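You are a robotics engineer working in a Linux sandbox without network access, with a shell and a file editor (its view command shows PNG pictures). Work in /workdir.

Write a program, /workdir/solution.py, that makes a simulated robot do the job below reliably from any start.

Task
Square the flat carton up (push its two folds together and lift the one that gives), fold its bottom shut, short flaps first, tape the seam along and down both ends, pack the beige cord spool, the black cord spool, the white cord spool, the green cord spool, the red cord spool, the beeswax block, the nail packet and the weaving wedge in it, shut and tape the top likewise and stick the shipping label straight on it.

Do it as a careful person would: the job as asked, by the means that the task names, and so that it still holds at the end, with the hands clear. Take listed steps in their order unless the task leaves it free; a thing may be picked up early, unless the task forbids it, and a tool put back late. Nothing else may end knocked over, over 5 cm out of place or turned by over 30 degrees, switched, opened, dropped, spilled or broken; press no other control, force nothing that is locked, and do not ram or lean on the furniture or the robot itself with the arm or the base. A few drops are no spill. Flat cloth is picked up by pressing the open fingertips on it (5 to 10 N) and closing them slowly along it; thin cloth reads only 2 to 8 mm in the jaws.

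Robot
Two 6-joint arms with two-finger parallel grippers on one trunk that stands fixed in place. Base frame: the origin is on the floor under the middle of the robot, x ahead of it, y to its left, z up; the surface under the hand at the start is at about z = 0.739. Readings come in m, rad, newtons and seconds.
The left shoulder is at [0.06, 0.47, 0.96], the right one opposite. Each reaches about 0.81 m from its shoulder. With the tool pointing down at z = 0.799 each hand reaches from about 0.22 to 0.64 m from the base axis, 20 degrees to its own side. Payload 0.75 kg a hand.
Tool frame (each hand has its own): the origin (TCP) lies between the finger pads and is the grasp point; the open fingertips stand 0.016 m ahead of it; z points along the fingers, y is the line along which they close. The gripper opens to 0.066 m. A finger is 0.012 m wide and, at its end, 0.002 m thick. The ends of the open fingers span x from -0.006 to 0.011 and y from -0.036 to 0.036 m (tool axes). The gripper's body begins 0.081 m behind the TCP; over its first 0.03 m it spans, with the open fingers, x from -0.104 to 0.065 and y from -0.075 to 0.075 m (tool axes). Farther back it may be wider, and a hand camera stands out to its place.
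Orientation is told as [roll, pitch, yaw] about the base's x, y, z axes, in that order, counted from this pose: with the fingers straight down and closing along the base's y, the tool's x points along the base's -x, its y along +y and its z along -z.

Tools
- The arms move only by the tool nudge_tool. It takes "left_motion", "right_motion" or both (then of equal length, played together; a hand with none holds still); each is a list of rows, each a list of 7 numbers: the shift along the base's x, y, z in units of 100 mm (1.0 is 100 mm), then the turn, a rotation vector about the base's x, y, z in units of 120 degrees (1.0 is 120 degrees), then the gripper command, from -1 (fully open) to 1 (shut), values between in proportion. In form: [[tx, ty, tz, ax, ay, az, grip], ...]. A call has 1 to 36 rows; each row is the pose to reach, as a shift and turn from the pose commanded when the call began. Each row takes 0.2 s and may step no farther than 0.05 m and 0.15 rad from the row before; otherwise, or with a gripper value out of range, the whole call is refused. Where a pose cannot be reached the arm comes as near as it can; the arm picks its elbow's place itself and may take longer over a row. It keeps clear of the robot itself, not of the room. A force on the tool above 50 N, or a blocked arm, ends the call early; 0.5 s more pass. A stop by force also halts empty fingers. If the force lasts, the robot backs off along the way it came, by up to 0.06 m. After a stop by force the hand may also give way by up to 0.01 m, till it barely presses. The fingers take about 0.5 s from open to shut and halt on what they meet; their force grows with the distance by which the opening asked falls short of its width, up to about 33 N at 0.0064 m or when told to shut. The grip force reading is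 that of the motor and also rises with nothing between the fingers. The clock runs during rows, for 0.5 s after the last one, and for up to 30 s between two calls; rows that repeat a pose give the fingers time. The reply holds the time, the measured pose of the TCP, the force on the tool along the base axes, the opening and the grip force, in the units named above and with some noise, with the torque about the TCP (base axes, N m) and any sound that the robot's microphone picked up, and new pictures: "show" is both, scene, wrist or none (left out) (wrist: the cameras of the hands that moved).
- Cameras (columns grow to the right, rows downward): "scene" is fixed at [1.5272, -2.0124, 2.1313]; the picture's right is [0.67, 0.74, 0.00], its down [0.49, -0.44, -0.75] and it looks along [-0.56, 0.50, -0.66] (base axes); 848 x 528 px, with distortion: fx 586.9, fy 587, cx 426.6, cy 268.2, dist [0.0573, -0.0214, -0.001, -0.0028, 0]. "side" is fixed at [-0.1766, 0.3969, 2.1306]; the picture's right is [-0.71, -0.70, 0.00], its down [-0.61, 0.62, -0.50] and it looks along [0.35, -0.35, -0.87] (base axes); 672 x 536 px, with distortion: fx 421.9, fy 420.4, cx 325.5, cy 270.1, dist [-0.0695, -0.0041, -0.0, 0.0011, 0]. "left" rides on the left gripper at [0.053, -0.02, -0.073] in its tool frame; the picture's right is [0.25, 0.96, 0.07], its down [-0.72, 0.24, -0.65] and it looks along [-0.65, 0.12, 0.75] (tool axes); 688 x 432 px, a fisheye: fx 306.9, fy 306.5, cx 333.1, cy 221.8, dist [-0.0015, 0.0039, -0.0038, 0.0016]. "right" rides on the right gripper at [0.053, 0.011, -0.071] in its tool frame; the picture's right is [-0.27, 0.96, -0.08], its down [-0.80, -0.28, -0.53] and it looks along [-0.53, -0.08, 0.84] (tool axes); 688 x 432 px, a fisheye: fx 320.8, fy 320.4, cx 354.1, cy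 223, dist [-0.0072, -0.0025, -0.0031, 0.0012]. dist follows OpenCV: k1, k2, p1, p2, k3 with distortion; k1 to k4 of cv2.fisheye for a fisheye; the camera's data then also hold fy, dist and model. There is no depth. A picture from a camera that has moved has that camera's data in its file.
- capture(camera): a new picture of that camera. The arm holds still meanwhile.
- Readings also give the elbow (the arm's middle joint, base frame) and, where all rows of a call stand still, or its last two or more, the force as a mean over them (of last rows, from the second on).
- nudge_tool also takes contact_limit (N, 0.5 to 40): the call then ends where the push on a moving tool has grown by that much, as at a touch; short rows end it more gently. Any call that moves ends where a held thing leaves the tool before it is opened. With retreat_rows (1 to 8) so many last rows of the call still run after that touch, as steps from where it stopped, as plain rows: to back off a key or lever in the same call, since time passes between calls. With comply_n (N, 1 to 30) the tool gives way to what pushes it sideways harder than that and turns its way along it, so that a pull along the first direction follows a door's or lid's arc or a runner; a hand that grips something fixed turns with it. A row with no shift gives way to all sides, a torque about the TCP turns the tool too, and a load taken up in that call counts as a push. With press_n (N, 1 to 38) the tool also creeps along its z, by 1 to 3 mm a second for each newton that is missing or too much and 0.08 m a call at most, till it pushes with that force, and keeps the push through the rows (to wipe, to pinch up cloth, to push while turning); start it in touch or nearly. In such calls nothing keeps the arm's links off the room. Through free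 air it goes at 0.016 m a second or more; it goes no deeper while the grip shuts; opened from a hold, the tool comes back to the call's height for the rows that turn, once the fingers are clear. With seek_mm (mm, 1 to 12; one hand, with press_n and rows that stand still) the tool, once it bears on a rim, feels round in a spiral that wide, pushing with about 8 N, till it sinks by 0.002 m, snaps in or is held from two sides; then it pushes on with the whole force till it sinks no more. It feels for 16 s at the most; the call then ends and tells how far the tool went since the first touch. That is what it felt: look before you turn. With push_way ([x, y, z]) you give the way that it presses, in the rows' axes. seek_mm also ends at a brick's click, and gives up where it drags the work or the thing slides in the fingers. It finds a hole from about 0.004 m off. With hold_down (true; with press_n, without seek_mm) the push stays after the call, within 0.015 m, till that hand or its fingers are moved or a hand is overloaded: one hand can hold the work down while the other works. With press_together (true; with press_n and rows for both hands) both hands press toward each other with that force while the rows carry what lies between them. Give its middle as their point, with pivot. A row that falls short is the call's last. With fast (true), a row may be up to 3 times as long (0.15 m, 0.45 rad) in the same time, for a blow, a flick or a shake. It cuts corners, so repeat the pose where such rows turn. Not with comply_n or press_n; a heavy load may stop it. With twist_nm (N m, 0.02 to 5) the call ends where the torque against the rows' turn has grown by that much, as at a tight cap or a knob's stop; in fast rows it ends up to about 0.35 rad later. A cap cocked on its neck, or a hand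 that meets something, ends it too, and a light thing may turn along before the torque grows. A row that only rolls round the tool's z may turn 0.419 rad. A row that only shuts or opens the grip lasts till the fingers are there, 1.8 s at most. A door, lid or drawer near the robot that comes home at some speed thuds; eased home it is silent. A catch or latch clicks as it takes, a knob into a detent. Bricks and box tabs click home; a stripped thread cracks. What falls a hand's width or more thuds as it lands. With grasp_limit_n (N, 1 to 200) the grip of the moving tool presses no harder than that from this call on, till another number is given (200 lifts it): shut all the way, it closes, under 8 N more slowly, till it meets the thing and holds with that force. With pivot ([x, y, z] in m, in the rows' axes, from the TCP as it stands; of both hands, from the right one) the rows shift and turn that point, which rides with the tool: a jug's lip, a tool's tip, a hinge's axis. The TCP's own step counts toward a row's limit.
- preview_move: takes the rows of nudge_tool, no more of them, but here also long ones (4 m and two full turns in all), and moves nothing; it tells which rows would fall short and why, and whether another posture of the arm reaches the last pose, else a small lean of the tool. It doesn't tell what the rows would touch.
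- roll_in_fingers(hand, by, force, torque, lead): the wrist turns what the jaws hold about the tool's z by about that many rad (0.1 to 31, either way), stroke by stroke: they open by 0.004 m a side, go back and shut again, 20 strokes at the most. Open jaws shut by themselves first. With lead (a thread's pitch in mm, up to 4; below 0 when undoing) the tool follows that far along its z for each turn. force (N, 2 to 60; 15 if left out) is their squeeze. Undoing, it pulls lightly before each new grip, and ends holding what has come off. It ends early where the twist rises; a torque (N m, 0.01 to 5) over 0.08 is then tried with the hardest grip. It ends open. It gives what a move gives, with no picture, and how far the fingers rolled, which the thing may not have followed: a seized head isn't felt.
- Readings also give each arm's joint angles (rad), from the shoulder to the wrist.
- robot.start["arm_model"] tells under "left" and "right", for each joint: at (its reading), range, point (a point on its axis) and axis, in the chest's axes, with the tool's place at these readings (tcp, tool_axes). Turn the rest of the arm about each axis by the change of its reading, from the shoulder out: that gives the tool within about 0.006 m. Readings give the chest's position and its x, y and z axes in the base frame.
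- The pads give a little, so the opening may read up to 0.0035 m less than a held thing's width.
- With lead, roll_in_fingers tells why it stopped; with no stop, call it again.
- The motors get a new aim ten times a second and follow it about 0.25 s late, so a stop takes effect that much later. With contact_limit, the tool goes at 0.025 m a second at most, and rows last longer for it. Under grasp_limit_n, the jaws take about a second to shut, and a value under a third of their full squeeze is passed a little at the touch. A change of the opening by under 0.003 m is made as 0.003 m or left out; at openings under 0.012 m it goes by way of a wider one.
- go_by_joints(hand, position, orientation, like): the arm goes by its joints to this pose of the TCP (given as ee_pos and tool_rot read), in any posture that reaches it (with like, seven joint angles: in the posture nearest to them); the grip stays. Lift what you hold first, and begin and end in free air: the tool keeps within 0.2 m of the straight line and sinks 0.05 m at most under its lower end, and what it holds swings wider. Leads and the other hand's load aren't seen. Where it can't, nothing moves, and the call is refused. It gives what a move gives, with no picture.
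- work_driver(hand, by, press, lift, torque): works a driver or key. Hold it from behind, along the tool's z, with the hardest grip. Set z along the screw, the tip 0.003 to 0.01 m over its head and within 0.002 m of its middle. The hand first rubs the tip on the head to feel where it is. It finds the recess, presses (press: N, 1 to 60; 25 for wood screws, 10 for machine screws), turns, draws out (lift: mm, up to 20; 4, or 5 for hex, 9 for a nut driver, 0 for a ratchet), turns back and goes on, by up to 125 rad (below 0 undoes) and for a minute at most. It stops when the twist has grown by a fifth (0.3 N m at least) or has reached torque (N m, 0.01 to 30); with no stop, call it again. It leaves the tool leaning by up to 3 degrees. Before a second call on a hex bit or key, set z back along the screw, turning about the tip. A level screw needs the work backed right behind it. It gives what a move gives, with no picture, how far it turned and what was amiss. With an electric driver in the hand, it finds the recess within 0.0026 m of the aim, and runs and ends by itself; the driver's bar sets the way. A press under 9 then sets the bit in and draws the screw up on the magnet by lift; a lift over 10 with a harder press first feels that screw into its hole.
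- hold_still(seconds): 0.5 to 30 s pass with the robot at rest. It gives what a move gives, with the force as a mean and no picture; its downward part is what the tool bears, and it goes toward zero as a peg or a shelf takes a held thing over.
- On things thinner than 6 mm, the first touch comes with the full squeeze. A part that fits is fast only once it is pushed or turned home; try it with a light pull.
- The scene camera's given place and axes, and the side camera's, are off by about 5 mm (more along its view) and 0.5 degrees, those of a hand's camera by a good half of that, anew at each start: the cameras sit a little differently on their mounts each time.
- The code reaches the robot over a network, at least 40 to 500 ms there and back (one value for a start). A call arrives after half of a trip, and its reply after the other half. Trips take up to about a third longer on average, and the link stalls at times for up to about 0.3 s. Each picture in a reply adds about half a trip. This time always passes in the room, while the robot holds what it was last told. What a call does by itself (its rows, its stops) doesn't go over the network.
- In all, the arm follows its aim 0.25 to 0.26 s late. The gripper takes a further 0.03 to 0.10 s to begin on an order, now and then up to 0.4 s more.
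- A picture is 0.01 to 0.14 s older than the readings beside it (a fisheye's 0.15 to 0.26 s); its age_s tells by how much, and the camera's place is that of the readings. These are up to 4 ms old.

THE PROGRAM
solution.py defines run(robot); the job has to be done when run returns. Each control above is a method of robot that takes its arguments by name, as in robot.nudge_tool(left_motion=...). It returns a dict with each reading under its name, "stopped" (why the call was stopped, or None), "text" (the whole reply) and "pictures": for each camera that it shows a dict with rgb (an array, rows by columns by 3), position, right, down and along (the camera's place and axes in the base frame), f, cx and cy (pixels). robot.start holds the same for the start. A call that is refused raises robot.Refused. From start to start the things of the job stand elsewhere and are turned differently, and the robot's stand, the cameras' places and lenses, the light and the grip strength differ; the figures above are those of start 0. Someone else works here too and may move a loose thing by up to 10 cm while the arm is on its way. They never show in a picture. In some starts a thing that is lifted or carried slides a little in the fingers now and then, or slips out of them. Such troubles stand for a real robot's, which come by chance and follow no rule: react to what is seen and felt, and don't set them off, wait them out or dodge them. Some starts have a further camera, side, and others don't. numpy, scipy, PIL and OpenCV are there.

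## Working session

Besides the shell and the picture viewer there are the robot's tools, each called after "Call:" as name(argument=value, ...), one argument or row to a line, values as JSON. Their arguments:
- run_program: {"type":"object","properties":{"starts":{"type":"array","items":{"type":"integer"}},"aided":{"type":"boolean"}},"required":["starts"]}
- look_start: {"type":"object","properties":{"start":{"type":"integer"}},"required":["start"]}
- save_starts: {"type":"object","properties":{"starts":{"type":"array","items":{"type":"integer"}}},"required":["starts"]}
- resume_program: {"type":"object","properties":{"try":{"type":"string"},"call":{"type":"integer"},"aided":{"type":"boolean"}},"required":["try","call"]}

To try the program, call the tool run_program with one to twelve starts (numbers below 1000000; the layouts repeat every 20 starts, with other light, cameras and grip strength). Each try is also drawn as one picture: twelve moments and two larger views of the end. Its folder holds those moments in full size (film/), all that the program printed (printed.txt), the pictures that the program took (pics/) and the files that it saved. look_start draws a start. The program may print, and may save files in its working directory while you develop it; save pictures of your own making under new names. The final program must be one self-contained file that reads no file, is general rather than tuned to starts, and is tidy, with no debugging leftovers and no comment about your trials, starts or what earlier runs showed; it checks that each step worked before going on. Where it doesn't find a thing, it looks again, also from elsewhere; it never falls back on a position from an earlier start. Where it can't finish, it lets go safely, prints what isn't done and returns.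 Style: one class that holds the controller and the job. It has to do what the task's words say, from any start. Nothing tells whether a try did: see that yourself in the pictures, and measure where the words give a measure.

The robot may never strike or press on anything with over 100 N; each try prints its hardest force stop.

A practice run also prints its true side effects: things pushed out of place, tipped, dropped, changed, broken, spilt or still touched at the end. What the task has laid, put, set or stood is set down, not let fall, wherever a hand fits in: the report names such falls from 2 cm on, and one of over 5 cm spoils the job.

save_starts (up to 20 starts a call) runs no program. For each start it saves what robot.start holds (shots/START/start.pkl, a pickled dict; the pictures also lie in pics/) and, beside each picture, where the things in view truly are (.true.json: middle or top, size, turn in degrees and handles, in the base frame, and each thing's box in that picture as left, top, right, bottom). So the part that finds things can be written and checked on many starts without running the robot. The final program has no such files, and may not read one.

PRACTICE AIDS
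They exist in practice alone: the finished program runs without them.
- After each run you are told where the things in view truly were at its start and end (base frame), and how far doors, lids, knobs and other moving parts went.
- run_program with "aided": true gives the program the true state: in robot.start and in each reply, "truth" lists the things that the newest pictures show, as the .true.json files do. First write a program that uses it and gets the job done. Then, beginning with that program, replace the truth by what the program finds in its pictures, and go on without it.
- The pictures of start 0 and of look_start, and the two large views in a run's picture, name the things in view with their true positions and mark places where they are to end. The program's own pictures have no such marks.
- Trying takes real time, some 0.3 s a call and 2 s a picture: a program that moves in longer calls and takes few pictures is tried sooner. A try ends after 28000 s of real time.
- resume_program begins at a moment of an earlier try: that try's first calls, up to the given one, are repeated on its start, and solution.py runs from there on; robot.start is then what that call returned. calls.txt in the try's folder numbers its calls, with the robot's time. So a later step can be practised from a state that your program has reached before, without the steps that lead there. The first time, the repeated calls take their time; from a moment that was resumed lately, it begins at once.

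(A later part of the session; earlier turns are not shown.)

```bash
cd /workdir && cat dev/src/20_vision.py dev/src/30_open.py
```

```text
    # ------------------------------------------------------------------ seeing

    def view(self, hand, fingers=(1, -1)):
        """A picture of the hand's camera, with NaN where the fingers or the lens's rim hide the room."""
        self.reading = self.robot.hold_still(seconds=0.6)
        lens = dict(self.robot.capture(camera=hand)["pictures"][hand])
        q = self.joints(hand) - self.offset[hand]
        p, R = self.chain(hand, q)[:2]
        eye, axes = (lens["position"] - p) @ R, R.T @ np.array([lens["right"], lens["down"], lens["along"]]).T
        colour = cv2.GaussianBlur(np.float32(lens.pop("rgb")), (0, 0), 0.7)
        rows, columns = colour.shape[:2]
        shown = cv2.circle(np.zeros((rows, columns), np.uint8), (int(lens["cx"]), int(lens["cy"])), int(0.48 * columns), 1, -1)
        for side in fingers:
            finger = (FINGER + self.reading[hand + "_finger_gap"] / 2 * Y) * [1, side, 1]
            edges = outlines(list(product(finger, finger)), 24).reshape(-1, 3)
            cv2.fillConvexPoly(shown, cv2.convexHull(np.int32(through_lens(lens, (np.r_[finger, edges] - eye) @ axes))), 0)
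        colour[cv2.erode(shown, np.ones((13, 13))) == 0] = np.nan
        return View(hand, q, eye, axes, lens, colour)

    def look(self, hand, postures):
        views, self.gap[hand] = [], OPEN
        for q in postures:
            self.swing(hand, np.array(q, float))
            views.append(self.view(hand))
        return views

    def camera(self, view):
        p, R = self.chain(view.hand, view.q + self.offset[view.hand])[:2]
        return p + R @ (view.eye + self.mount[view.hand][:3]), R @ exp_rot(self.mount[view.hand][3:]) @ view.axes

    def project(self, view, points):
        eye, axes = self.camera(view)
        return through_lens(view.lens, (points - eye) @ axes)

    def from_above(self, views, area, height):
        """A level grid of points, and the colours against the table's that most of the views show there."""
        xs, ys = (np.arange(low - 0.08, high + 0.08, GRID) for low, high in area)
        points = np.stack(np.meshgrid(xs, ys, [self.table + height], indexing="ij"), -1)[:, :, 0]
        colours = np.ma.masked_invalid([np.log(sample(view.colour, self.project(view, points)) + 8) for view in views])
        for colour in colours:
            shown = colour[::3, ::3].compressed().reshape(-1, 3)
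            coolest = shown[np.argsort(shown[:, 0] - shown[:, 2])[:len(shown) // 2]]
            colour -= np.median(coolest, 0) if len(coolest) else 0
        return points[40:-40, 40:-40], np.float32(np.ma.median(colours, 0).filled(0) @ HUES)

    def spot(self, views, kind, area, count=1, taken=()):
        """The places in an area, apart from those taken, that look most like a kind of thing."""
        points, picture = self.from_above(views, area, LOOKS[kind].height)
        feet, azimuths = points - LOOKS[kind].height * Z, [0] if kind in ROUND else range(-90, 90, 5)
        matches = np.nan_to_num([[cv2.matchTemplate(picture, look, way, mask=mask) for way in (cv2.TM_CCOEFF_NORMED, cv2.TM_CCORR_NORMED)]
                                 for look, mask in (template(kind, azimuth) for azimuth in azimuths)], posinf=0, neginf=0).min(1)
        things = []
        for _ in range(count):
            matches[:, distances(feet, [*taken, *things]) < 0.012] = -1
            turn, row, column = np.unravel_index(matches.argmax(), matches.shape)
            things.append(Thing(kind, feet[row, column], azimuths[turn], matches[turn, row, column]))
        return things

    def edges(self, image, pixels, reach):
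        """Which points of the outlines lie on their silhouette, its normals there, and how far out the picture falls off."""
        inside = np.zeros(image.shape, np.float32)
        for outline in np.int32(16 * pixels):
            cv2.fillPoly(inside, [outline], 1, shift=4)
        normals = unit((np.roll(pixels, 1, 1) - np.roll(pixels, -1, 1))[..., ::-1] * [1, -1] + 1e-9)
        facing = sample(inside, pixels - 2 * normals) - sample(inside, pixels + 2 * normals) + 0 * sample(image, pixels)
        used = np.abs(facing) > 0.8
        normals = normals[used] * np.sign(facing[used])[:, None]
        if not used.any():
            return used, normals, np.zeros(0)
        steps = np.linspace(-reach, reach, 41)
        inner, outer = (sample(image, pixels[used][:, None] + normals[:, None] * (steps + side * max(1, reach / 15))[:, None])
                        for side in (-1, 1))
        fall = np.nan_to_num(inner - outer) * (1 - 0.3 * (steps / reach) ** 2)
        return used, normals, np.where(fall.max(1) > 0.04, steps[fall.argmax(1)], np.inf)

    def fit(self, views, feature, shape, guess, spread, reach):
        """The numbers with which shape's silhouette matches the views, and the share of the silhouette that matches."""
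        guess, spread = np.array(guess, float), np.array(spread, float)
        images = [np.float32(feature(view.colour)) for view in views]
        x = np.zeros(len(guess))
        for window in np.r_[np.geomspace(reach, 4, int(3 * np.log(reach)) - 1), 4]:
            drawn = []
            for change in np.r_[1e-3 * np.eye(len(x)), [0 * x]]:
                points = shape(guess + spread * (x + change))
                drawn.append([self.project(view, points) for view in views])
            slopes, misses = [], []
            for image, pixels in zip(images, np.swapaxes(drawn, 0, 1)):
                used, normals, miss = self.edges(image, pixels[-1], window)
                slopes.append(((pixels[:-1, used] - pixels[-1, used]) * normals).sum(-1).T / 1e-3)
                misses.append(miss)
            slopes, misses = np.concatenate(slopes), np.minimum(np.concatenate(misses), 1e6)
            step = 0 * x
            for scale in (1, 0.5, 0.3):
                weighted = slopes.T / (1 + ((misses - slopes @ step) / (scale * window)) ** 2) / (4 + 0.5 * window) ** 2
                step = np.linalg.solve(weighted @ slopes + np.eye(len(x)), weighted @ misses - x)
            x += step
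        shape(guess + spread * x)
        return guess + spread * x, np.sum(np.abs(misses) < 3) / (len(misses) + 10)

    def lying_carton(self, x, y, z, yaw, opening):
        """The carton on its front wall, whose middle is at x and y, opened by an angle."""
        R = rot(Z, yaw) @ np.array([Y, Z, X]).T
        faces = carton_faces(180 - opening, [0] * 4, [0] * 4) + HALF_SHORT * heading(180 - opening) + [0, BOARD, WALL / 2]
        return faces @ R.T + [x, y, z]

    def calibrate(self, views):
        """Find the flat carton, and with it the table's height and what the joints and cameras are off by."""
        def shape(x):
            for hand, errors in zip(HANDS, x[4:].reshape(2, 12)):
                self.offset[hand], self.mount[hand] = errors[:6], errors[6:]
            return self.lying_carton(*x[:4], 2)

        spread = np.r_[0.1, 0.1, 0.01, 20, np.tile(np.repeat([0.025, 0.06, 0.004, 0.005], 3), 2)]
        found, match = self.fit(views, warmth, shape, np.r_[0.44, 0.1, 0.739, 0, np.zeros(24)], spread, 80)
        self.table = found[2]
        return found[:4], match

    def find_tools(self, views):
        """The label and the gun's handle, with the feeder and the roll of tape that belong to them."""
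        label, handle = (self.spot(views, kind, TOOL_AREA)[0] for kind in ("label", "handle"))
        return [label, handle, label._replace(kind="feeder", foot=label.foot + 0.026 * heading(label.azimuth)),
                handle._replace(kind="roll", foot=handle.foot + rot(Z, handle.azimuth) @ [0.127, 0.023, 0])]

    def cord_colour(self, views, spool):
        """The colour of a spool's cord against its wood, from the views that see it most from the side."""
        colours = []
        for view in sorted(views, key=lambda view: unit(self.camera(view)[0] - spool.foot)[2]):
            toward = self.camera(view)[0] - spool.foot
            ring = np.array([rot(Z, angle) @ unit(toward * [1, 1, 0]) for angle in range(-40, 41, 10)])
            points = spool.foot + np.array([0.021 * ring + 0.013 * Z, 0.016 * ring + LOOKS["spool"].height * Z])
            cord, wood = np.log(sample(view.colour, self.project(view, points)) + 8)
            if not colours or norm(toward[:2]) > 0.45 * toward[2]:
                colours.extend((cord - wood)[(cord - wood).sum(1) < 0.3])
        return np.median(colours, 0) if colours else np.full(3, -0.8)

    def find_goods(self, views):
        """The goods that are still on the table, by name."""
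        goods, names = {}, [name for name in SLOTS if name not in self.packed]
        carton = (Thing("carton", np.r_[self.box.rim[:2], self.table], self.box.azimuth, 1) if self.box else
                  Thing("flat", self.flat[:3] - HALF_SHORT * heading(self.flat[3] + 90), self.flat[3], 1))
        cords = [name for name in names if name in CORDS]
        if cords:
            spools = self.spot(views, "spool", GOODS_AREA, len(cords), [carton])
            misfit = [norm((self.cord_colour(views, spool) - [CORDS[name] for name in cords]) @ HUES) ** 2 for spool in spools]
            goods = {cords[k]: spool for spool, k in zip(spools, linear_sum_assignment(misfit)[1])}
        for name in names[len(cords):]:
            goods[name], = self.spot(views, kind_of(name), GOODS_AREA, 1, [carton, *goods.values()])
        return goods

    def survey(self):
        views = {}
        for hand in HANDS:
            self.hop(hand, self.aim[hand])
        self.park("left")
        for hand, further in (("right", TOOL_LOOKS), ("left", GOODS_LOOKS)):
            views[hand] = self.look(hand, CARTON_LOOKS), self.look(hand, further)
            self.park(hand)
        self.flat, match = self.calibrate(views["left"][0] + views["right"][0]); log('cal', self.flat, match)
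        self.aim = {hand: self.joints(hand) for hand in HANDS}
        if match < 0.55:
            raise Trouble("the flat carton is not to be seen")
        self.tools = self.find_tools(views["right"][1])
        self.goods = self.find_goods(views["left"][1])

    def standing_carton(self, x):
        """The standing carton, by its place, its seam's direction, its walls' angle and its upper flaps' angles."""
        lower = 0 if self.box.rim[2] > self.table + 0.15 else 90
        return carton_faces(x[3], x[4:], [lower] * 4) @ rot(Z, x[2]).T + [*x[:2], self.box.rim[2]]

    def find_box(self, hands=HANDS):
        """Find the standing carton, and whether its upper flaps are open, creased or shut."""
        views = [view for hand in hands for view in self.look(hand, BOX_LOOKS)]
        guess, spread = [*self.box.rim[:2], self.box.azimuth, 90], [0.05, 0.05, 15, 8] + [15] * 4
        found, match = max((self.fit(views, warmth, self.standing_carton, guess + 2 * flaps, spread, reach)
                            for flaps in ([0, 0], [50, 0], [95, 0], [86, 46], [90, 90]) for reach in (25, 70)), key=lambda choice: choice[1]); log('box', found.round(3).tolist(), round(match, 2)); self.dbg()
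        if match < 0.4:
            raise Trouble("the carton is not to be seen")
        self.box, self.flaps = Box(np.array([*found[:2], self.box.rim[2]]), found[2]), found[4:]
        self.box_views, self.seen_at = views, self.reading["time"]

    def obstacles(self):
        things = [Thing(kind, np.array([x, y, self.table]), 0, 1) for kind, x, y in FURNITURE] + self.tools + [*self.goods.values()]
        if self.box:
            top = FLAP * np.cos(np.radians(self.flaps.min()))
            things.append(Thing("carton", self.box.point(up=top - LOOKS["carton"].height), self.box.azimuth, 1))
        return things

    # ------------------------------------------------------------------ squaring the carton up

    def on_folds(self, left, right, yaw, tilts, force=0.0):
        """Both hands' shut fingertips on two points, leaning outward and pushing toward each other."""
        push = force * unit(right - left)
        return (Step(left, pointing(yaw - 90, 90 - tilts[0], 90), gap=0, push=push),
                Step(right, pointing(yaw + 90, 90 - tilts[1], 90), gap=0, push=-push))

    def beside_folds(self, flat, out=0.0, up=0.0):
        """The hands at the two folds of the flat carton, `out` from them."""
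        middle, v = flat[:3] + up * Z, heading(flat[3] + 90)
        return self.on_folds(middle + (0.122 + out) * v + 0.003 * Z, middle - (0.292 + out) * v + 0.003 * Z, flat[3], (26, 28))

    def make_room(self, force):
        """Slide the flat carton under two fingertips to where the hands have most room at its folds."""
        def room(flat):
            points = [hand_points(step) for step in self.beside_folds(flat, 0.01)]
            points += [self.lying_carton(*pose, 2).reshape(-1, 3) for pose in np.linspace(flat, self.flat, 3)[:2]]
            return min(clearance(np.concatenate(points), self.tools + [*self.goods.values()]), 0.006) - np.abs(flat - wish) @ [0.04, 0.02, 0, 1e-4]

        def on_top(flat, up, force=0.0):
            return [Step(step.point, pointing(flat[3] - 45 * SIDE[hand], 68), gap=0.015, push=-force * Z)
                    for hand, step in zip(HANDS, self.beside_folds(flat, -0.09, up))]

        wish = np.array([0.4, 0.085, self.table, 0])
        goal = max((np.array([x, y, self.table, share * self.flat[3]]) for x in np.arange(0.37, 0.44, 0.015)
                    for y in np.arange(0.04, 0.13, 0.015) for share in (0, 0.5, 1)), key=room); log('room', goal, room(goal))
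        down = [on_top(self.flat, 0.1), on_top(self.flat, 0.02)]
        slide = [on_top(flat, 0.011, force) for flat in (self.flat, goal)]
        self.ready_both(down + slide)
        self.both(down, speed=0.12)
        self.both(slide, speed=0.03); self.dbg()
        self.both([on_top(goal, 0.018)], speed=0.003); self.dbg()
        self.both([on_top(goal, 0.15)], speed=0.15)
        self.flat = goal
        self.find_flat()
        return norm(self.flat[:2] - goal[:2]) < 0.02 and abs(self.flat[3] - goal[3]) < 5

    def find_flat(self):
        """Find the lying carton, and the angle to which it is open."""
        views = [view for hand in HANDS for view in self.look(hand, CARTON_LOOKS[5:6])]
        for opening, doubt in ((2, 0), (15, 15), (45, 20), (85, 20)):
            found, match = self.fit(views, warmth, lambda x: self.lying_carton(*x), [*self.flat, opening], [0.1, 0.1, 0, 20, doubt], 60); log('flat', found, round(match, 2))
            if match > 0.65:
                self.flat, self.opening = found[:4], max(found[4], 2)
                return
        raise Trouble("the lying carton is not to be seen")

    def opened(self, angle, force=0.0, share=0.0, lift=(0, 0), out=0.0):
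        """The hands at the folds of the opening carton, which has slid a share of the way to its place."""
        start = self.flat[:3] - 0.292 * heading(self.flat[3] + 90)
        yaw, under = (1 - share) * self.flat[3], start + share * ([*TUBE_PLACE, self.table] - start)
        wall, v = 2 * HALF_SHORT * heading(angle), heading(yaw + 90)
        under = under + (1 - share) * (0.17 - 0.17 * np.cos(np.radians(self.opening))) * v
        steps = self.on_folds(under + (0.242 + wall[0]) * v + (0.0017 + 0.004 * share + lift[0]) * Z, under + (0.0019 + wall[1] + lift[1]) * Z,
                              yaw, (np.interp(angle, [60, 90], [26, 41]), np.interp(angle, [30, 90], [28, 18])), force)
        return [self.about_waist(hand, step, out) for hand, step in zip(HANDS, steps)]

    def crack_open(self):
        """Push the folds together, at the very height of their hinges, and lift the right one."""
        self.both([[step._replace(push=-3 * Z) for step in self.beside_folds(self.flat, 0.012, up)] for up in (0.012, -0.003)], speed=0.02, hold=1); self.dbg()
        lift = np.array([self.miss(hand)[2] for hand in HANDS]) + 0.001 * np.sin(self.failures * np.array([1, 2]))
        self.both([self.beside_folds(self.flat, 0.012, 0.014), self.opened(2, lift=lift + 0.006, out=1.2), self.opened(2, lift=lift, out=1.2)]); self.dbg()
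        for hand in HANDS:
            self.level(hand)
        self.dbg(); self.both([self.opened(2, lift=lift, out=-1)], speed=0.015, hold=1); self.dbg()
        for force in (10, 22):
            self.both([self.opened(2, force, lift=lift)]); self.dbg()
            if not 0.4 < self.span() < 0.42:
                self.both([self.opened(2, lift=lift + 0.004, out=1.2)])
                raise Trouble("a fingertip slid off the carton's fold")
        shut = self.span()
        self.both([self.opened(*state, lift=lift) for state in ((6, 22), (10, 22), (14, 20), (20, 16), (30, 9))], speed=0.02); self.dbg(); log('span', shut, self.span())
        if not 0.008 < shut - self.span() < 0.03:
            self.both([self.opened(2, 7, lift=lift + 0.002), self.opened(2, lift=lift + 0.004, out=1.2)])
            raise Trouble("the carton did not open")
        self.trim = {hand: np.zeros(6) for hand in HANDS}
        return lift

    def overbend(self):
        """Bend the walls past square for a while, so that they stay square; the left tip creeps inward to stay in its fold."""
        def bent(angle, out):
            corner = np.array([*TUBE_PLACE, self.table])
            return self.on_folds(corner + 0.005 * Z + out * Y + 0.242 * rot(X, angle - 90) @ Y, corner + 0.1727 * Z, 0,
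                                 (np.interp(angle, [90, 120], [42, 60]), np.interp(angle, [90, 130], [18, 45])), 1)

        self.flat = np.array([TUBE_PLACE[0], TUBE_PLACE[1] + HALF_LONG, self.table, 0])
        self.both([*map(bent, (95, 102, 110, 120, 130, 138), np.linspace(0.011, 0.005, 6))], speed=0.04); self.dbg()
        self.robot.hold_still(seconds=20)
        self.both([*map(bent, range(130, 89, -10), np.linspace(0.004, 0, 5))], speed=0.04); self.dbg()

    def square_up(self):
        if self.box:
            with suppress(Trouble):
                return self.find_box()
        if self.failures:
            self.find_flat()
            self.box = None
        for force in (4, 5, 7):
            if self.opening > 25 or self.make_room(force):
                break
        angle = self.opening
        down = [self.opened(angle, lift=(up, up), out=1.8) for up in (0.1, 0.02)]
        for k, hand in enumerate(HANDS):
            self.ready(hand, [pair[k] for pair in down], [-SIDE[hand]])
        self.both(down, speed=0.12)
        if angle < 5:
            lift = self.crack_open()
        else:
            lift = (0.002, 0)
            self.both([self.opened(angle, lift=lift, out=1.8)] + [self.opened(x, 280 / (x + 10), lift=lift) for x in (angle, max(angle, 30))], speed=0.02)
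        angles = np.linspace(max(angle, 30), 85, 7)[1:]
        self.both([self.opened(x, 140 / x, share, lift) for x, share in zip(angles, (0.3, 0.6, 0.85, 1, 1, 1))], speed=0.04); self.dbg()
        self.overbend()
        self.stand_up()
        self.find_box()

    def span(self):
        left, right = (self.here(h).point + self.miss(h) for h in HANDS)
        return norm(left - right)

    def stand_up(self):
        """Change over from the folds to the end walls, one hand after the other, and stand the tube bottom up."""
        corner = np.array([*TUBE_PLACE, self.table])
        middle = corner + (HALF_LONG + 0.002) * Y

        def at_fold(tilt, gap, out=0.0, up=0.0):
            return Step(corner + [0.4 * min(up, 0), -out, 0.1727 + up], pointing(90, 90 - tilt, 90), TIP + gap / 2 * Y, gap)

        def held(centre, roll, yaw, force=7.0, out=0.0):
            return self.clamp(centre + rot(Z, yaw) @ rot(Y, roll) @ [-0.02, 0, 0.035], 90 + yaw, 90 - roll, force, out, 90)

        box = Box(np.array([*FOLDING_PLACE[0], self.table + WALL + FLAP]), FOLDING_PLACE[1])
        yaw, goal = box.azimuth - 90, box.point(up=-WALL / 2 - 0.001)
        self.move(right=[at_fold(15, gap) for gap in np.linspace(0, OPEN, 5)] + [at_fold(tilt, OPEN) for tilt in (30, 45, 60)]
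                  + [at_fold(75, OPEN, 0, 0.004), at_fold(96, OPEN, 0.012, 0.004), at_fold(90, OPEN, 0.01, -0.015),
                     at_fold(81, 0, 0.01, -0.05)], speed=0.04); self.dbg()
        self.move(left=[self.here("left", [0, 0.02, 0.003]), self.here("left", [0, 0.03, 0.12]),
                        held(middle + 0.088 * Z, 0, 0, 0, 0.015)[0]._replace(gap=0)], speed=0.08)
        self.grip("left", 0.05)
        self.squeeze([held(middle + 0.088 * Z, 0, 0, force) for force in (0, 7)]); self.dbg()
        self.both([held(middle + 0.12 * Z, 5, 0), held(middle + 0.17 * Z, 30, 0.2 * yaw), held(goal + 0.045 * Z, 60, 0.7 * yaw),
                   held(goal + 0.015 * Z, 90, yaw), held(goal, 90, yaw)], spin=0.35); self.dbg()
        self.both([held(goal, 90, yaw, 0, out) for out in (0, 0.03)] + [held(goal + 0.15 * Z, 90, yaw, 0, 0.06)], speed=0.08); self.dbg()
        self.box, self.flaps = box, np.zeros(4)
```

```bash
cd /workdir && cat dev/src/40_flaps.py dev/src/50_turn.py dev/src/60_tape.py
```

```text
    # ------------------------------------------------------------------ folding the flaps

    def fold(self):
        self.bring(*FOLDING_PLACE)
        self.fold_long_flaps(self.fold_short_flaps() if self.flaps[::2].min() < 75 else None)
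        self.find_box()
        if np.any(self.flaps < [75, 38, 75, 38]):
            raise Trouble("the flaps do not stay folded")

    def fold_short_flaps(self):
        """Fold both short flaps together and hold them under the left hand; gives that hand's way out."""
        def plug(point):
            return Step(point, rot(s, 8) @ rot(n, -20) @ tool_axes(-Z, -s), fingertip(-1), OPEN)

        def backstop(point):
            return Step(point, rot(n, 33) @ tool_axes(-Z, s), fingertip(1), OPEN)

        def sweep(hand_at, side, angles, radii, force):
            return [hand_at(box.on_flap(side, angle, np.interp(angle, angles, radii)))
                    ._replace(push=-np.interp(angle, [0, 20, 70, 100], [0, force, force, 0]) * rot(np.cross(side, Z), angle) @ side)
                    for angle in range(0, 101, 10)]

        box, s, n = self.box, self.box.s, self.box.n
        left = [plug(box.on_flap(s, 0, 0.15, 0.044)), plug(box.on_flap(s, 0, 0.058, 0.024)),
                *sweep(plug, s, [50, 100], [0.058, 0.07], 2), plug(box.point(0.016, 0.005, -0.032))]
        right = [backstop(box.on_flap(-s, 0, 0.125, 0.045)), backstop(box.on_flap(-s, 0, 0.06, 0.024)),
                 *sweep(backstop, -s, [30, 90], [0.06, 0.052], 3)]
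        leave = [plug(box.point(*place)) for place in ((0.024, 0.008, -0.005), (0.032, 0.012, 0.055), (0.07, 0.03, 0.125))]
        away = [backstop(box.point(-0.1, 0, 0.025)), backstop(box.point(-0.14, 0, 0.13))]
        self.ready("left", left + leave)
        self.ready("right", right + away)
        self.move(left=left[1], right=right[1], speed=0.1)
        self.move(left=left[2:7], right=right[2:7], speed=0.04); self.dbg()
        self.move(left=left[7:], right=right[7:], speed=0.04); self.dbg()
        self.move(right=away, speed=0.1)
        self.find_box(["right"])
        if self.flaps[::2].min() < 70 or norm(self.box.rim - box.rim) > 0.03:
            self.move(left=leave, speed=0.06)
            raise Trouble("the short flaps are not held down")
        return leave

    def fold_long_flaps(self, leave):
        """Press the long flaps down by their edges, one after the other, for long enough to crease them."""
        def near(angle, force=0.0, up=0.0, back=0.0):
            R = pointing(box.azimuth - 55, np.interp(angle, [0, 45, 90], [8, 20, 32]))
            return Step(box.on_flap(-box.n, angle, FLAP) - 0.075 * box.s + up * Z, R, np.array([0.0125, 0, back - 0.007]), 0, -force * Z)

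        def far(angle, force=0.0, up=0.0):
            R = pointing(box.azimuth - 120, np.interp(angle, [0, 45, 90], [28, 24, 32]))
            return Step(box.on_flap(box.n, angle, FLAP) + 0.035 * box.s + up * Z, R, np.array([0.0135, 0, -0.01]), 0,
                        -force * (Z + 0.3 * (angle < 45) * box.n))

        def begin(edge, start, end):
            return [edge(start, up=0.04), edge(start, up=0.008)] + [edge(angle, 4) for angle in np.linspace(start, end, 6)]

        box, starts = self.box, np.where(self.flaps > 12, np.minimum(self.flaps, 50), 0)
        first = begin(near, starts[1], 42)
        rest = [near(angle, 4) for angle in (50, 60, 70, 80, 86)] + [near(86, 8)]
        release = [near(angle) for angle in (80, 65, 55)] + [near(55, 0, 0.01, 0.04), near(55, 0, 0.06, 0.08)]
        self.ready("right", first + rest + release)
        self.move(right=first[1:], speed=0.025); self.dbg()
        if leave:
            self.move(left=leave, speed=0.06); self.dbg()
        self.move(right=rest, speed=0.04); self.dbg()
        self.robot.hold_still(seconds=5)

        first = begin(far, starts[3], 50)
        rest = [far(angle, 5) for angle in (60, 70, 80, 86)]
        back = [far(angle) for angle in (80, 70, 60, 52)] + [far(48, up=0.06)]
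        self.ready("left", first + rest + back)
        self.move(left=first[1:], speed=0.04); self.dbg()
        self.move(right=release, speed=0.04); self.dbg()
        self.move(left=rest, speed=0.04); self.dbg()
        self.robot.hold_still(seconds=10); self.dbg()
        self.move(left=back, speed=0.04); self.dbg()

    # ------------------------------------------------------------------ turning the carton

    def bring(self, place, azimuth):
        """Find the carton, and slide it to a place unless it stands there."""
        for _ in range(4):
            if self.seen_at != self.reading["time"]:
                self.find_box()
            if norm(self.box.rim[:2] - place) < 0.013 and abs(self.box.azimuth - azimuth) < 5:
                return
            self.shove_box(self.box, place, azimuth)
        raise Trouble("the carton does not slide to its place")

    def shove_box(self, box, place, azimuth):
        """Cage two opposite corners between the open fingers and slide the carton to a place."""
        def corner(hand, box, out=0.0, up=0.0):
            sign, toward = SIDE[hand], box.azimuth - 55
            point = box.point(sign * (HALF_LONG - 0.0233), sign * (HALF_SHORT - 0.0153), up - 0.028)
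            return Step(point + sign * out * heading(toward), pointing(toward + 90 + 90 * sign, 41 + 80 * up), gap=OPEN)

        goal = np.array([*place, box.rim[2]])
        boxes = [Box(box.rim + k * (goal - box.rim), box.azimuth + k * (azimuth - box.azimuth)) for k in np.linspace(0, 1, 7)]
        ways = {h: [corner(h, box, 0.065, 0.13), corner(h, box, 0.06)] + [corner(h, b) for b in boxes]
                + [corner(h, boxes[-1], 0.05), corner(h, boxes[-1], 0.05, 0.13)] for h in HANDS}
        for hand in HANDS:
            self.ready(hand, ways[hand])
        for part, speed in ((slice(1, 2), 0.15), (slice(2, -1), 0.05), (slice(-1, None), 0.15)):
            self.move(**{h: ways[h][part] for h in HANDS}, speed=speed)
        self.box = boxes[-1]

    def clamp(self, centre, azimuth, roll, force, out=0.0, right_roll=0):
        """Both end walls pressed: the left hand's two fingertips turn the carton about the right hand's shut tip."""
        s = heading(azimuth)
        reach = (HALF_LONG + BOARD + out) * s
        return (Step(centre + reach, pointing(azimuth + 180, 8, roll), gap=0.05, push=-force * s),
                Step(centre - reach, pointing(18 + 0.8 * azimuth, 8, right_roll), gap=0, push=force * s))

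    def squeeze(self, pairs):
        self.both(pairs, speed=0.025, hold=2); log('clamp', self.span())
        if self.span() < 2 * HALF_LONG - 0.004:
            raise Trouble("the carton is not between the hands")

    def turn_over(self):
        self.bring(*TURNING_PLACE)
        box, (place, azimuth) = self.box, TURNING_PLACE
        low, high = box.point(up=-0.085), box.point(up=-0.005)
        goal = np.array([*place, self.table + 0.087])
        before = [self.clamp(high + 0.1 * Z, box.azimuth, 90, 0, 0.04), self.clamp(low, box.azimuth, 90, 0, 0.025)]
        press = [self.clamp(low, box.azimuth, 90, force) for force in (0, 7)]
        turn = [self.clamp(high, box.azimuth, roll, 7) for roll in (80, 40, 0, -40, -80)]
        turn += [self.clamp(goal + up * Z, azimuth, -90, 7) for up in (0.03, 0)]
        after = [self.clamp(goal + up * Z, azimuth, -90, 0, out) for up, out in ((0, 0), (0.01, 0.02), (0.2, 0.04))]
        self.ready_both(before + press + turn + after)
        self.both(before[1:], speed=0.12)
        self.squeeze(press)
        self.both(turn, spin=0.4)
        self.box, self.flaps = Box(np.array([*place, self.table + WALL + BOARD]), azimuth), np.zeros(4)
        self.both(after, speed=0.08)
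        self.bring(*PACKING_PLACE)


    # ------------------------------------------------------------------ the tape gun

    def lying_gun(self, x):
        return gun_faces() @ pointing(x[2], 90, 180).T + [*x[:2], self.table + 0.03]

    def gun_steps(self, place):
        """The hand's way down to the lying gun, and the gun's way over its nose onto its edge and upright into the air."""
        def turned(yaw, pitch, roll):
            return rot(Z, yaw) @ rot(Y, pitch) @ rot(X, roll) @ pointing(0, 90, 180)

        grasp, yaw = np.array([*place[:2], self.table + 0.03]), place[2]
        nose = grasp + turned(yaw, 0, 0) @ GUN_NOSE
        shift = self.gun[:3]
        noses = [shift + exp_rot(share * self.gun[3:]) @ GUN_NOSE for share in (0, 0.6, 1)]
        aloft = [Step(nose + 0.06 * Z, turned(-28, 30, 70), noses[2]), Step(np.array([0.5, -0.38, self.table + 0.15]), turned(-35, 90, 90), noses[0])]
        for roll in range(6, 24, 2):
            down = [Step(grasp + up * Z, turned(yaw, 0, roll + 30 * up), shift, 0.05) for up in (0.18, 0.055, 0)]
            rise = [Step(nose, turned(*angles), at) for angles, at in zip(((yaw, 0, roll), (yaw, 3, 25), (yaw / 2 - 14, 7, 60)), noses)] + aloft
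            with suppress(Trouble):
                self.posture("right", down + rise)
                return down, rise
        raise Trouble("the tape gun's place is out of reach")

    def with_gun(self, *steps):
        """The hand's steps for steps of the gun, as it now sits in the fingers."""
        shift, R = self.gun[:3], exp_rot(self.gun[3:])
        return [step._replace(R=step.R @ R.T, at=shift + R @ step.at) for step in steps]

    def gun_sits_well(self):
        """Measure how the gun sits in the fingers."""
        views = [self.view("right", fingers=()), self.view("left")]
        p, R = self.pose("right")
        self.gun, match = max((self.fit(views, redness, lambda x: p + (gun_faces() @ exp_rot(x[3:]).T + x[:3]) @ R.T,
                                        [0.005, 0, slide, 0, pivot, 0], [0.02, 0.003, 0.02, 0.08, 0.15, 0.05], 70)
                               for slide, pivot in ((0.003, -0.05), (0.02, 0), (0.003, -0.4), (0.003, 0.4))), key=lambda choice: choice[1]); log('gun', (self.gun[:3] * 1000).round(), np.degrees(self.gun[3:]).round(), round(match, 2)); self.troll()
        return self.gun[2] < 0.015 and self.gun[0] > -0.008 and abs(self.gun[4]) < 0.25

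    def take_gun(self, then):
        views = self.look("right", TOOL_LOOKS[1:])
        self.tools = self.find_tools(views)
        handle = self.tools[1]
        guess = [*(handle.foot + 0.048 * heading(handle.azimuth))[:2], handle.azimuth]
        place, match = self.fit(views, redness, self.lying_gun, guess, [0.02, 0.02, 10], 20); log('gun at', place, round(match, 2))
        if match < 0.5:
            raise Trouble("the tape gun is not to be seen")
        if self.gun_home is None:
            self.gun_home = place
        down, rise = self.gun_steps(place)
        self.ready("right", down + rise + then)
        self.move(right=down[1], speed=0.12)
        seen, match = self.fit([self.view("right", fingers=())], redness, self.lying_gun, place, [0.01, 0.01, 3], 40); log('hover', seen, round(match, 2))
        if match < 0.25 or norm((seen - place)[:2]) > 0.012:
            raise Trouble("the tape gun has been moved")
        down, rise = self.gun_steps((place + seen) / 2)
        self.move(right=down[2])
        if not 0.016 < self.grip("right", 0, hold=5, grasp_limit_n=200) < 0.028:
            raise Trouble("the fingers missed the tape gun's handle")
        self.has_gun = True
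        self.move(right=rise[:3], speed=0.08, spin=0.35)
        self.load["right"] = GUN_LOAD
        self.move(right=rise[3:], speed=0.08, spin=0.35)

    def return_gun(self):
        self.gun_sits_well()
        down, rise = self.gun_steps(self.gun_home)
        self.move(right=rise[::-1], speed=0.08, spin=0.35)
        self.has_gun, self.gun, self.load["right"] = False, np.zeros(6), (0.0, 0 * Z)
        self.grip("right", 0.05)
        self.move(right=down[1::-1], speed=0.1)

    # ------------------------------------------------------------------ taping

    def roller(self, along, up, lean, forward=0.0, down=0.0):
        box = self.box
        return Step(box.point(along, 0, BOARD + up), pointing(box.azimuth - 90, 0, -lean), ROLLER, 0, forward * box.s - down * Z)

    def seam_hold(self, up, force=0.0):
        return Step(self.box.point(0.045, 0, BOARD + up), pointing(self.box.azimuth + 180, 50), gap=OPEN, push=-force * Z)

    def side_hold(self, up, force=0.0, forward=0.0):
        box = self.box
        return Step(box.point(0.03, 0.06, BOARD + up), pointing(box.azimuth + 90, 45), gap=OPEN, push=forward * box.s - force * Z)

    def roll(self, *places, speed=0.03, **options):
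        self.move(right=self.with_gun(*(self.roller(*place) for place in places)), speed=speed, **options); self.troll(places[-1][2:])

    def stick_to_wall(self, end, heights, lean):
        """Press the roller on an end wall at each height till the tape is heard to take; gives where it touches the wall."""
        wall = end * (HALF_LONG + BOARD + ROLLER_RADIUS)
        for before, up in zip(heights[:1] + heights, heights):
            rips = self.sounds.count("rip")
            self.roll((wall, before, lean), (wall, up, lean), (wall, up, lean, -3 * end), hold=1)
            wall += np.clip(self.miss("right") @ self.box.s, -0.008, 0.008)
            for force in (5, 6.5, 8, 10, 12):
                self.roll((wall, up, lean, -force * end), left=self.side_hold(0, 16, force / 2) if end > 0 else None, hold=2)
                if self.sounds.count("rip") > rips:
                    break
            else:
                raise Trouble("the tape does not stick to the wall")
        return wall

    def lay_tape(self):
        """Up the near wall, along the seam and down the far wall, where the gun is tipped onto its blade."""
        top, self.sounds = ROLLER_RADIUS, ""
        self.roll((-0.156, -0.036, -40), speed=0.06)
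        self.stick_to_wall(-1, [-0.035, -0.001], -40)
        self.roll((-0.144, -0.001, -40), (-0.144, 0.028, -25), (-0.098, 0.028, 14), speed=0.05)
        self.roll((-0.098, top, 14), (-0.098, top, 14, 0, 7), hold=1)
        top += np.clip(self.miss("right")[2], -0.008, 0.004)
        self.roll((-0.098, top, 14, 1, 10), (-0.05, top, 14, 2, 10))
        if abs(self.miss("right") @ self.box.s) > 0.025:
            raise Trouble("the roller is caught")
        self.move(left=[self.seam_hold(0.03), self.side_hold(0.03), self.side_hold(0, 16)], speed=0.08); self.dbg()
        self.roll((0.03, top, 16, 2, 10))
        self.roll((0.113, top, 20, 1, 10), hold=1)
        self.roll((0.115, top + 0.006, 24), (0.146, top + 0.006, 62), (0.146, -0.011, 62), speed=0.05)
        wall = self.stick_to_wall(1, [-0.011, -0.042], 62)
        whole, self.sounds = "snap" not in self.sounds, ""; log('WHOLE', whole)
        for lean in range(53, 20, -5):
            self.roll((wall, -0.042, lean, -5), spin=0.2)
            if "snap" in self.sounds:
                break
        self.roll((wall + 0.004, -0.042, 45), (0.16, -0.03, 45), left=self.side_hold(0, 8), speed=0.08)
        return whole and "snap" in self.sounds

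    def lift_gun(self):
        """Take the roller off the carton and back to where the seam begins."""
        along, _, up = (self.here("right").point - self.box.rim) @ rot(Z, self.box.azimuth)
        beside = 0.012 * np.sign(along) * self.box.s
        steps = [self.here("right", beside + 0.01 * Z), self.here("right", beside + (0.06 - up) * Z)]
        if along > 0:
            steps += self.with_gun(self.roller(along, 0.06, 25), Step(self.box.point(0, -0.03, 0.07), pointing(self.box.azimuth - 90, -15), ROLLER))
        self.move(right=steps + [self.roller(*TAPE_START)], speed=0.1)
        self.taping = False

    def tape_seam(self):
        self.bring(*TAPING_PLACE)
        self.ready("left", [self.seam_hold(up) for up in (0.1, 0, 0.03)] + [self.side_hold(up) for up in (0.03, 0)])
        self.move(left=[self.seam_hold(0.04, 2), self.seam_hold(0, 14)]); self.dbg()
        self.take_gun([self.roller(*TAPE_START), self.roller(0.14, -0.04, 62)])
        self.move(right=self.roller(*TAPE_START), speed=0.1)
        if not self.gun_sits_well():
            raise Trouble("the tape gun slid in the fingers")
        self.taping = True
        self.taped = self.lay_tape(); log('SOUNDS', self.sounds)
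        self.lift_gun()
        self.move(left=self.side_hold(0.08), speed=0.08)
        self.ready("left", [self.seam_hold(0.08)])
        self.return_gun()

    def shows_tape(self, views):
        """Whether the tape's colour shows all along the seam and down both end walls, wherever they are lit well enough."""
        box, ends = self.box, HALF_LONG + BOARD
        places = [(box.point(along, 0, BOARD), Z) for along in np.linspace(-0.11, 0.11, 12)]
        places += [(box.point(end * ends, 0, -down), end * box.s) for end in (1, -1) for down in (0.015, 0.03)]
        contrasts = []
        for point, normal in places:
            stripes = point + np.add.outer([-0.055, 0, 0.055], np.linspace(-0.012, 0.012, 9))[..., None] * box.n
            colours = [np.median(sample(view.colour, self.project(view, stripes)), 1)
                       for view in views if unit(self.camera(view)[0] - point) @ normal > 0.25]
            hues = [np.log(colour + 2) @ [1, 0, -1] for colour in colours if colour[1, 0] > 60]
            contrasts.append(np.fmax.reduce([np.nan] + [hue[1] - np.fmin(hue[0], hue[2]) for hue in hues]))
        log('tape', (np.array(contrasts) * 100).round().tolist())
        return not np.any(np.array(contrasts) < 0.2)

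    def tape(self):
        if not self.taped:
            self.tape_seam()
        if self.taped:
            self.bring(*TURNING_PLACE)
            views = self.box_views + [view for hand in HANDS for view in self.look(hand, [WALL_LOOK])]
            self.taped, self.seen_at = False, self.reading["time"]
            if self.flaps.min() > 70 and self.shows_tape(views):
                return
        raise Trouble("the tape does not run along the seam and down both ends")
```

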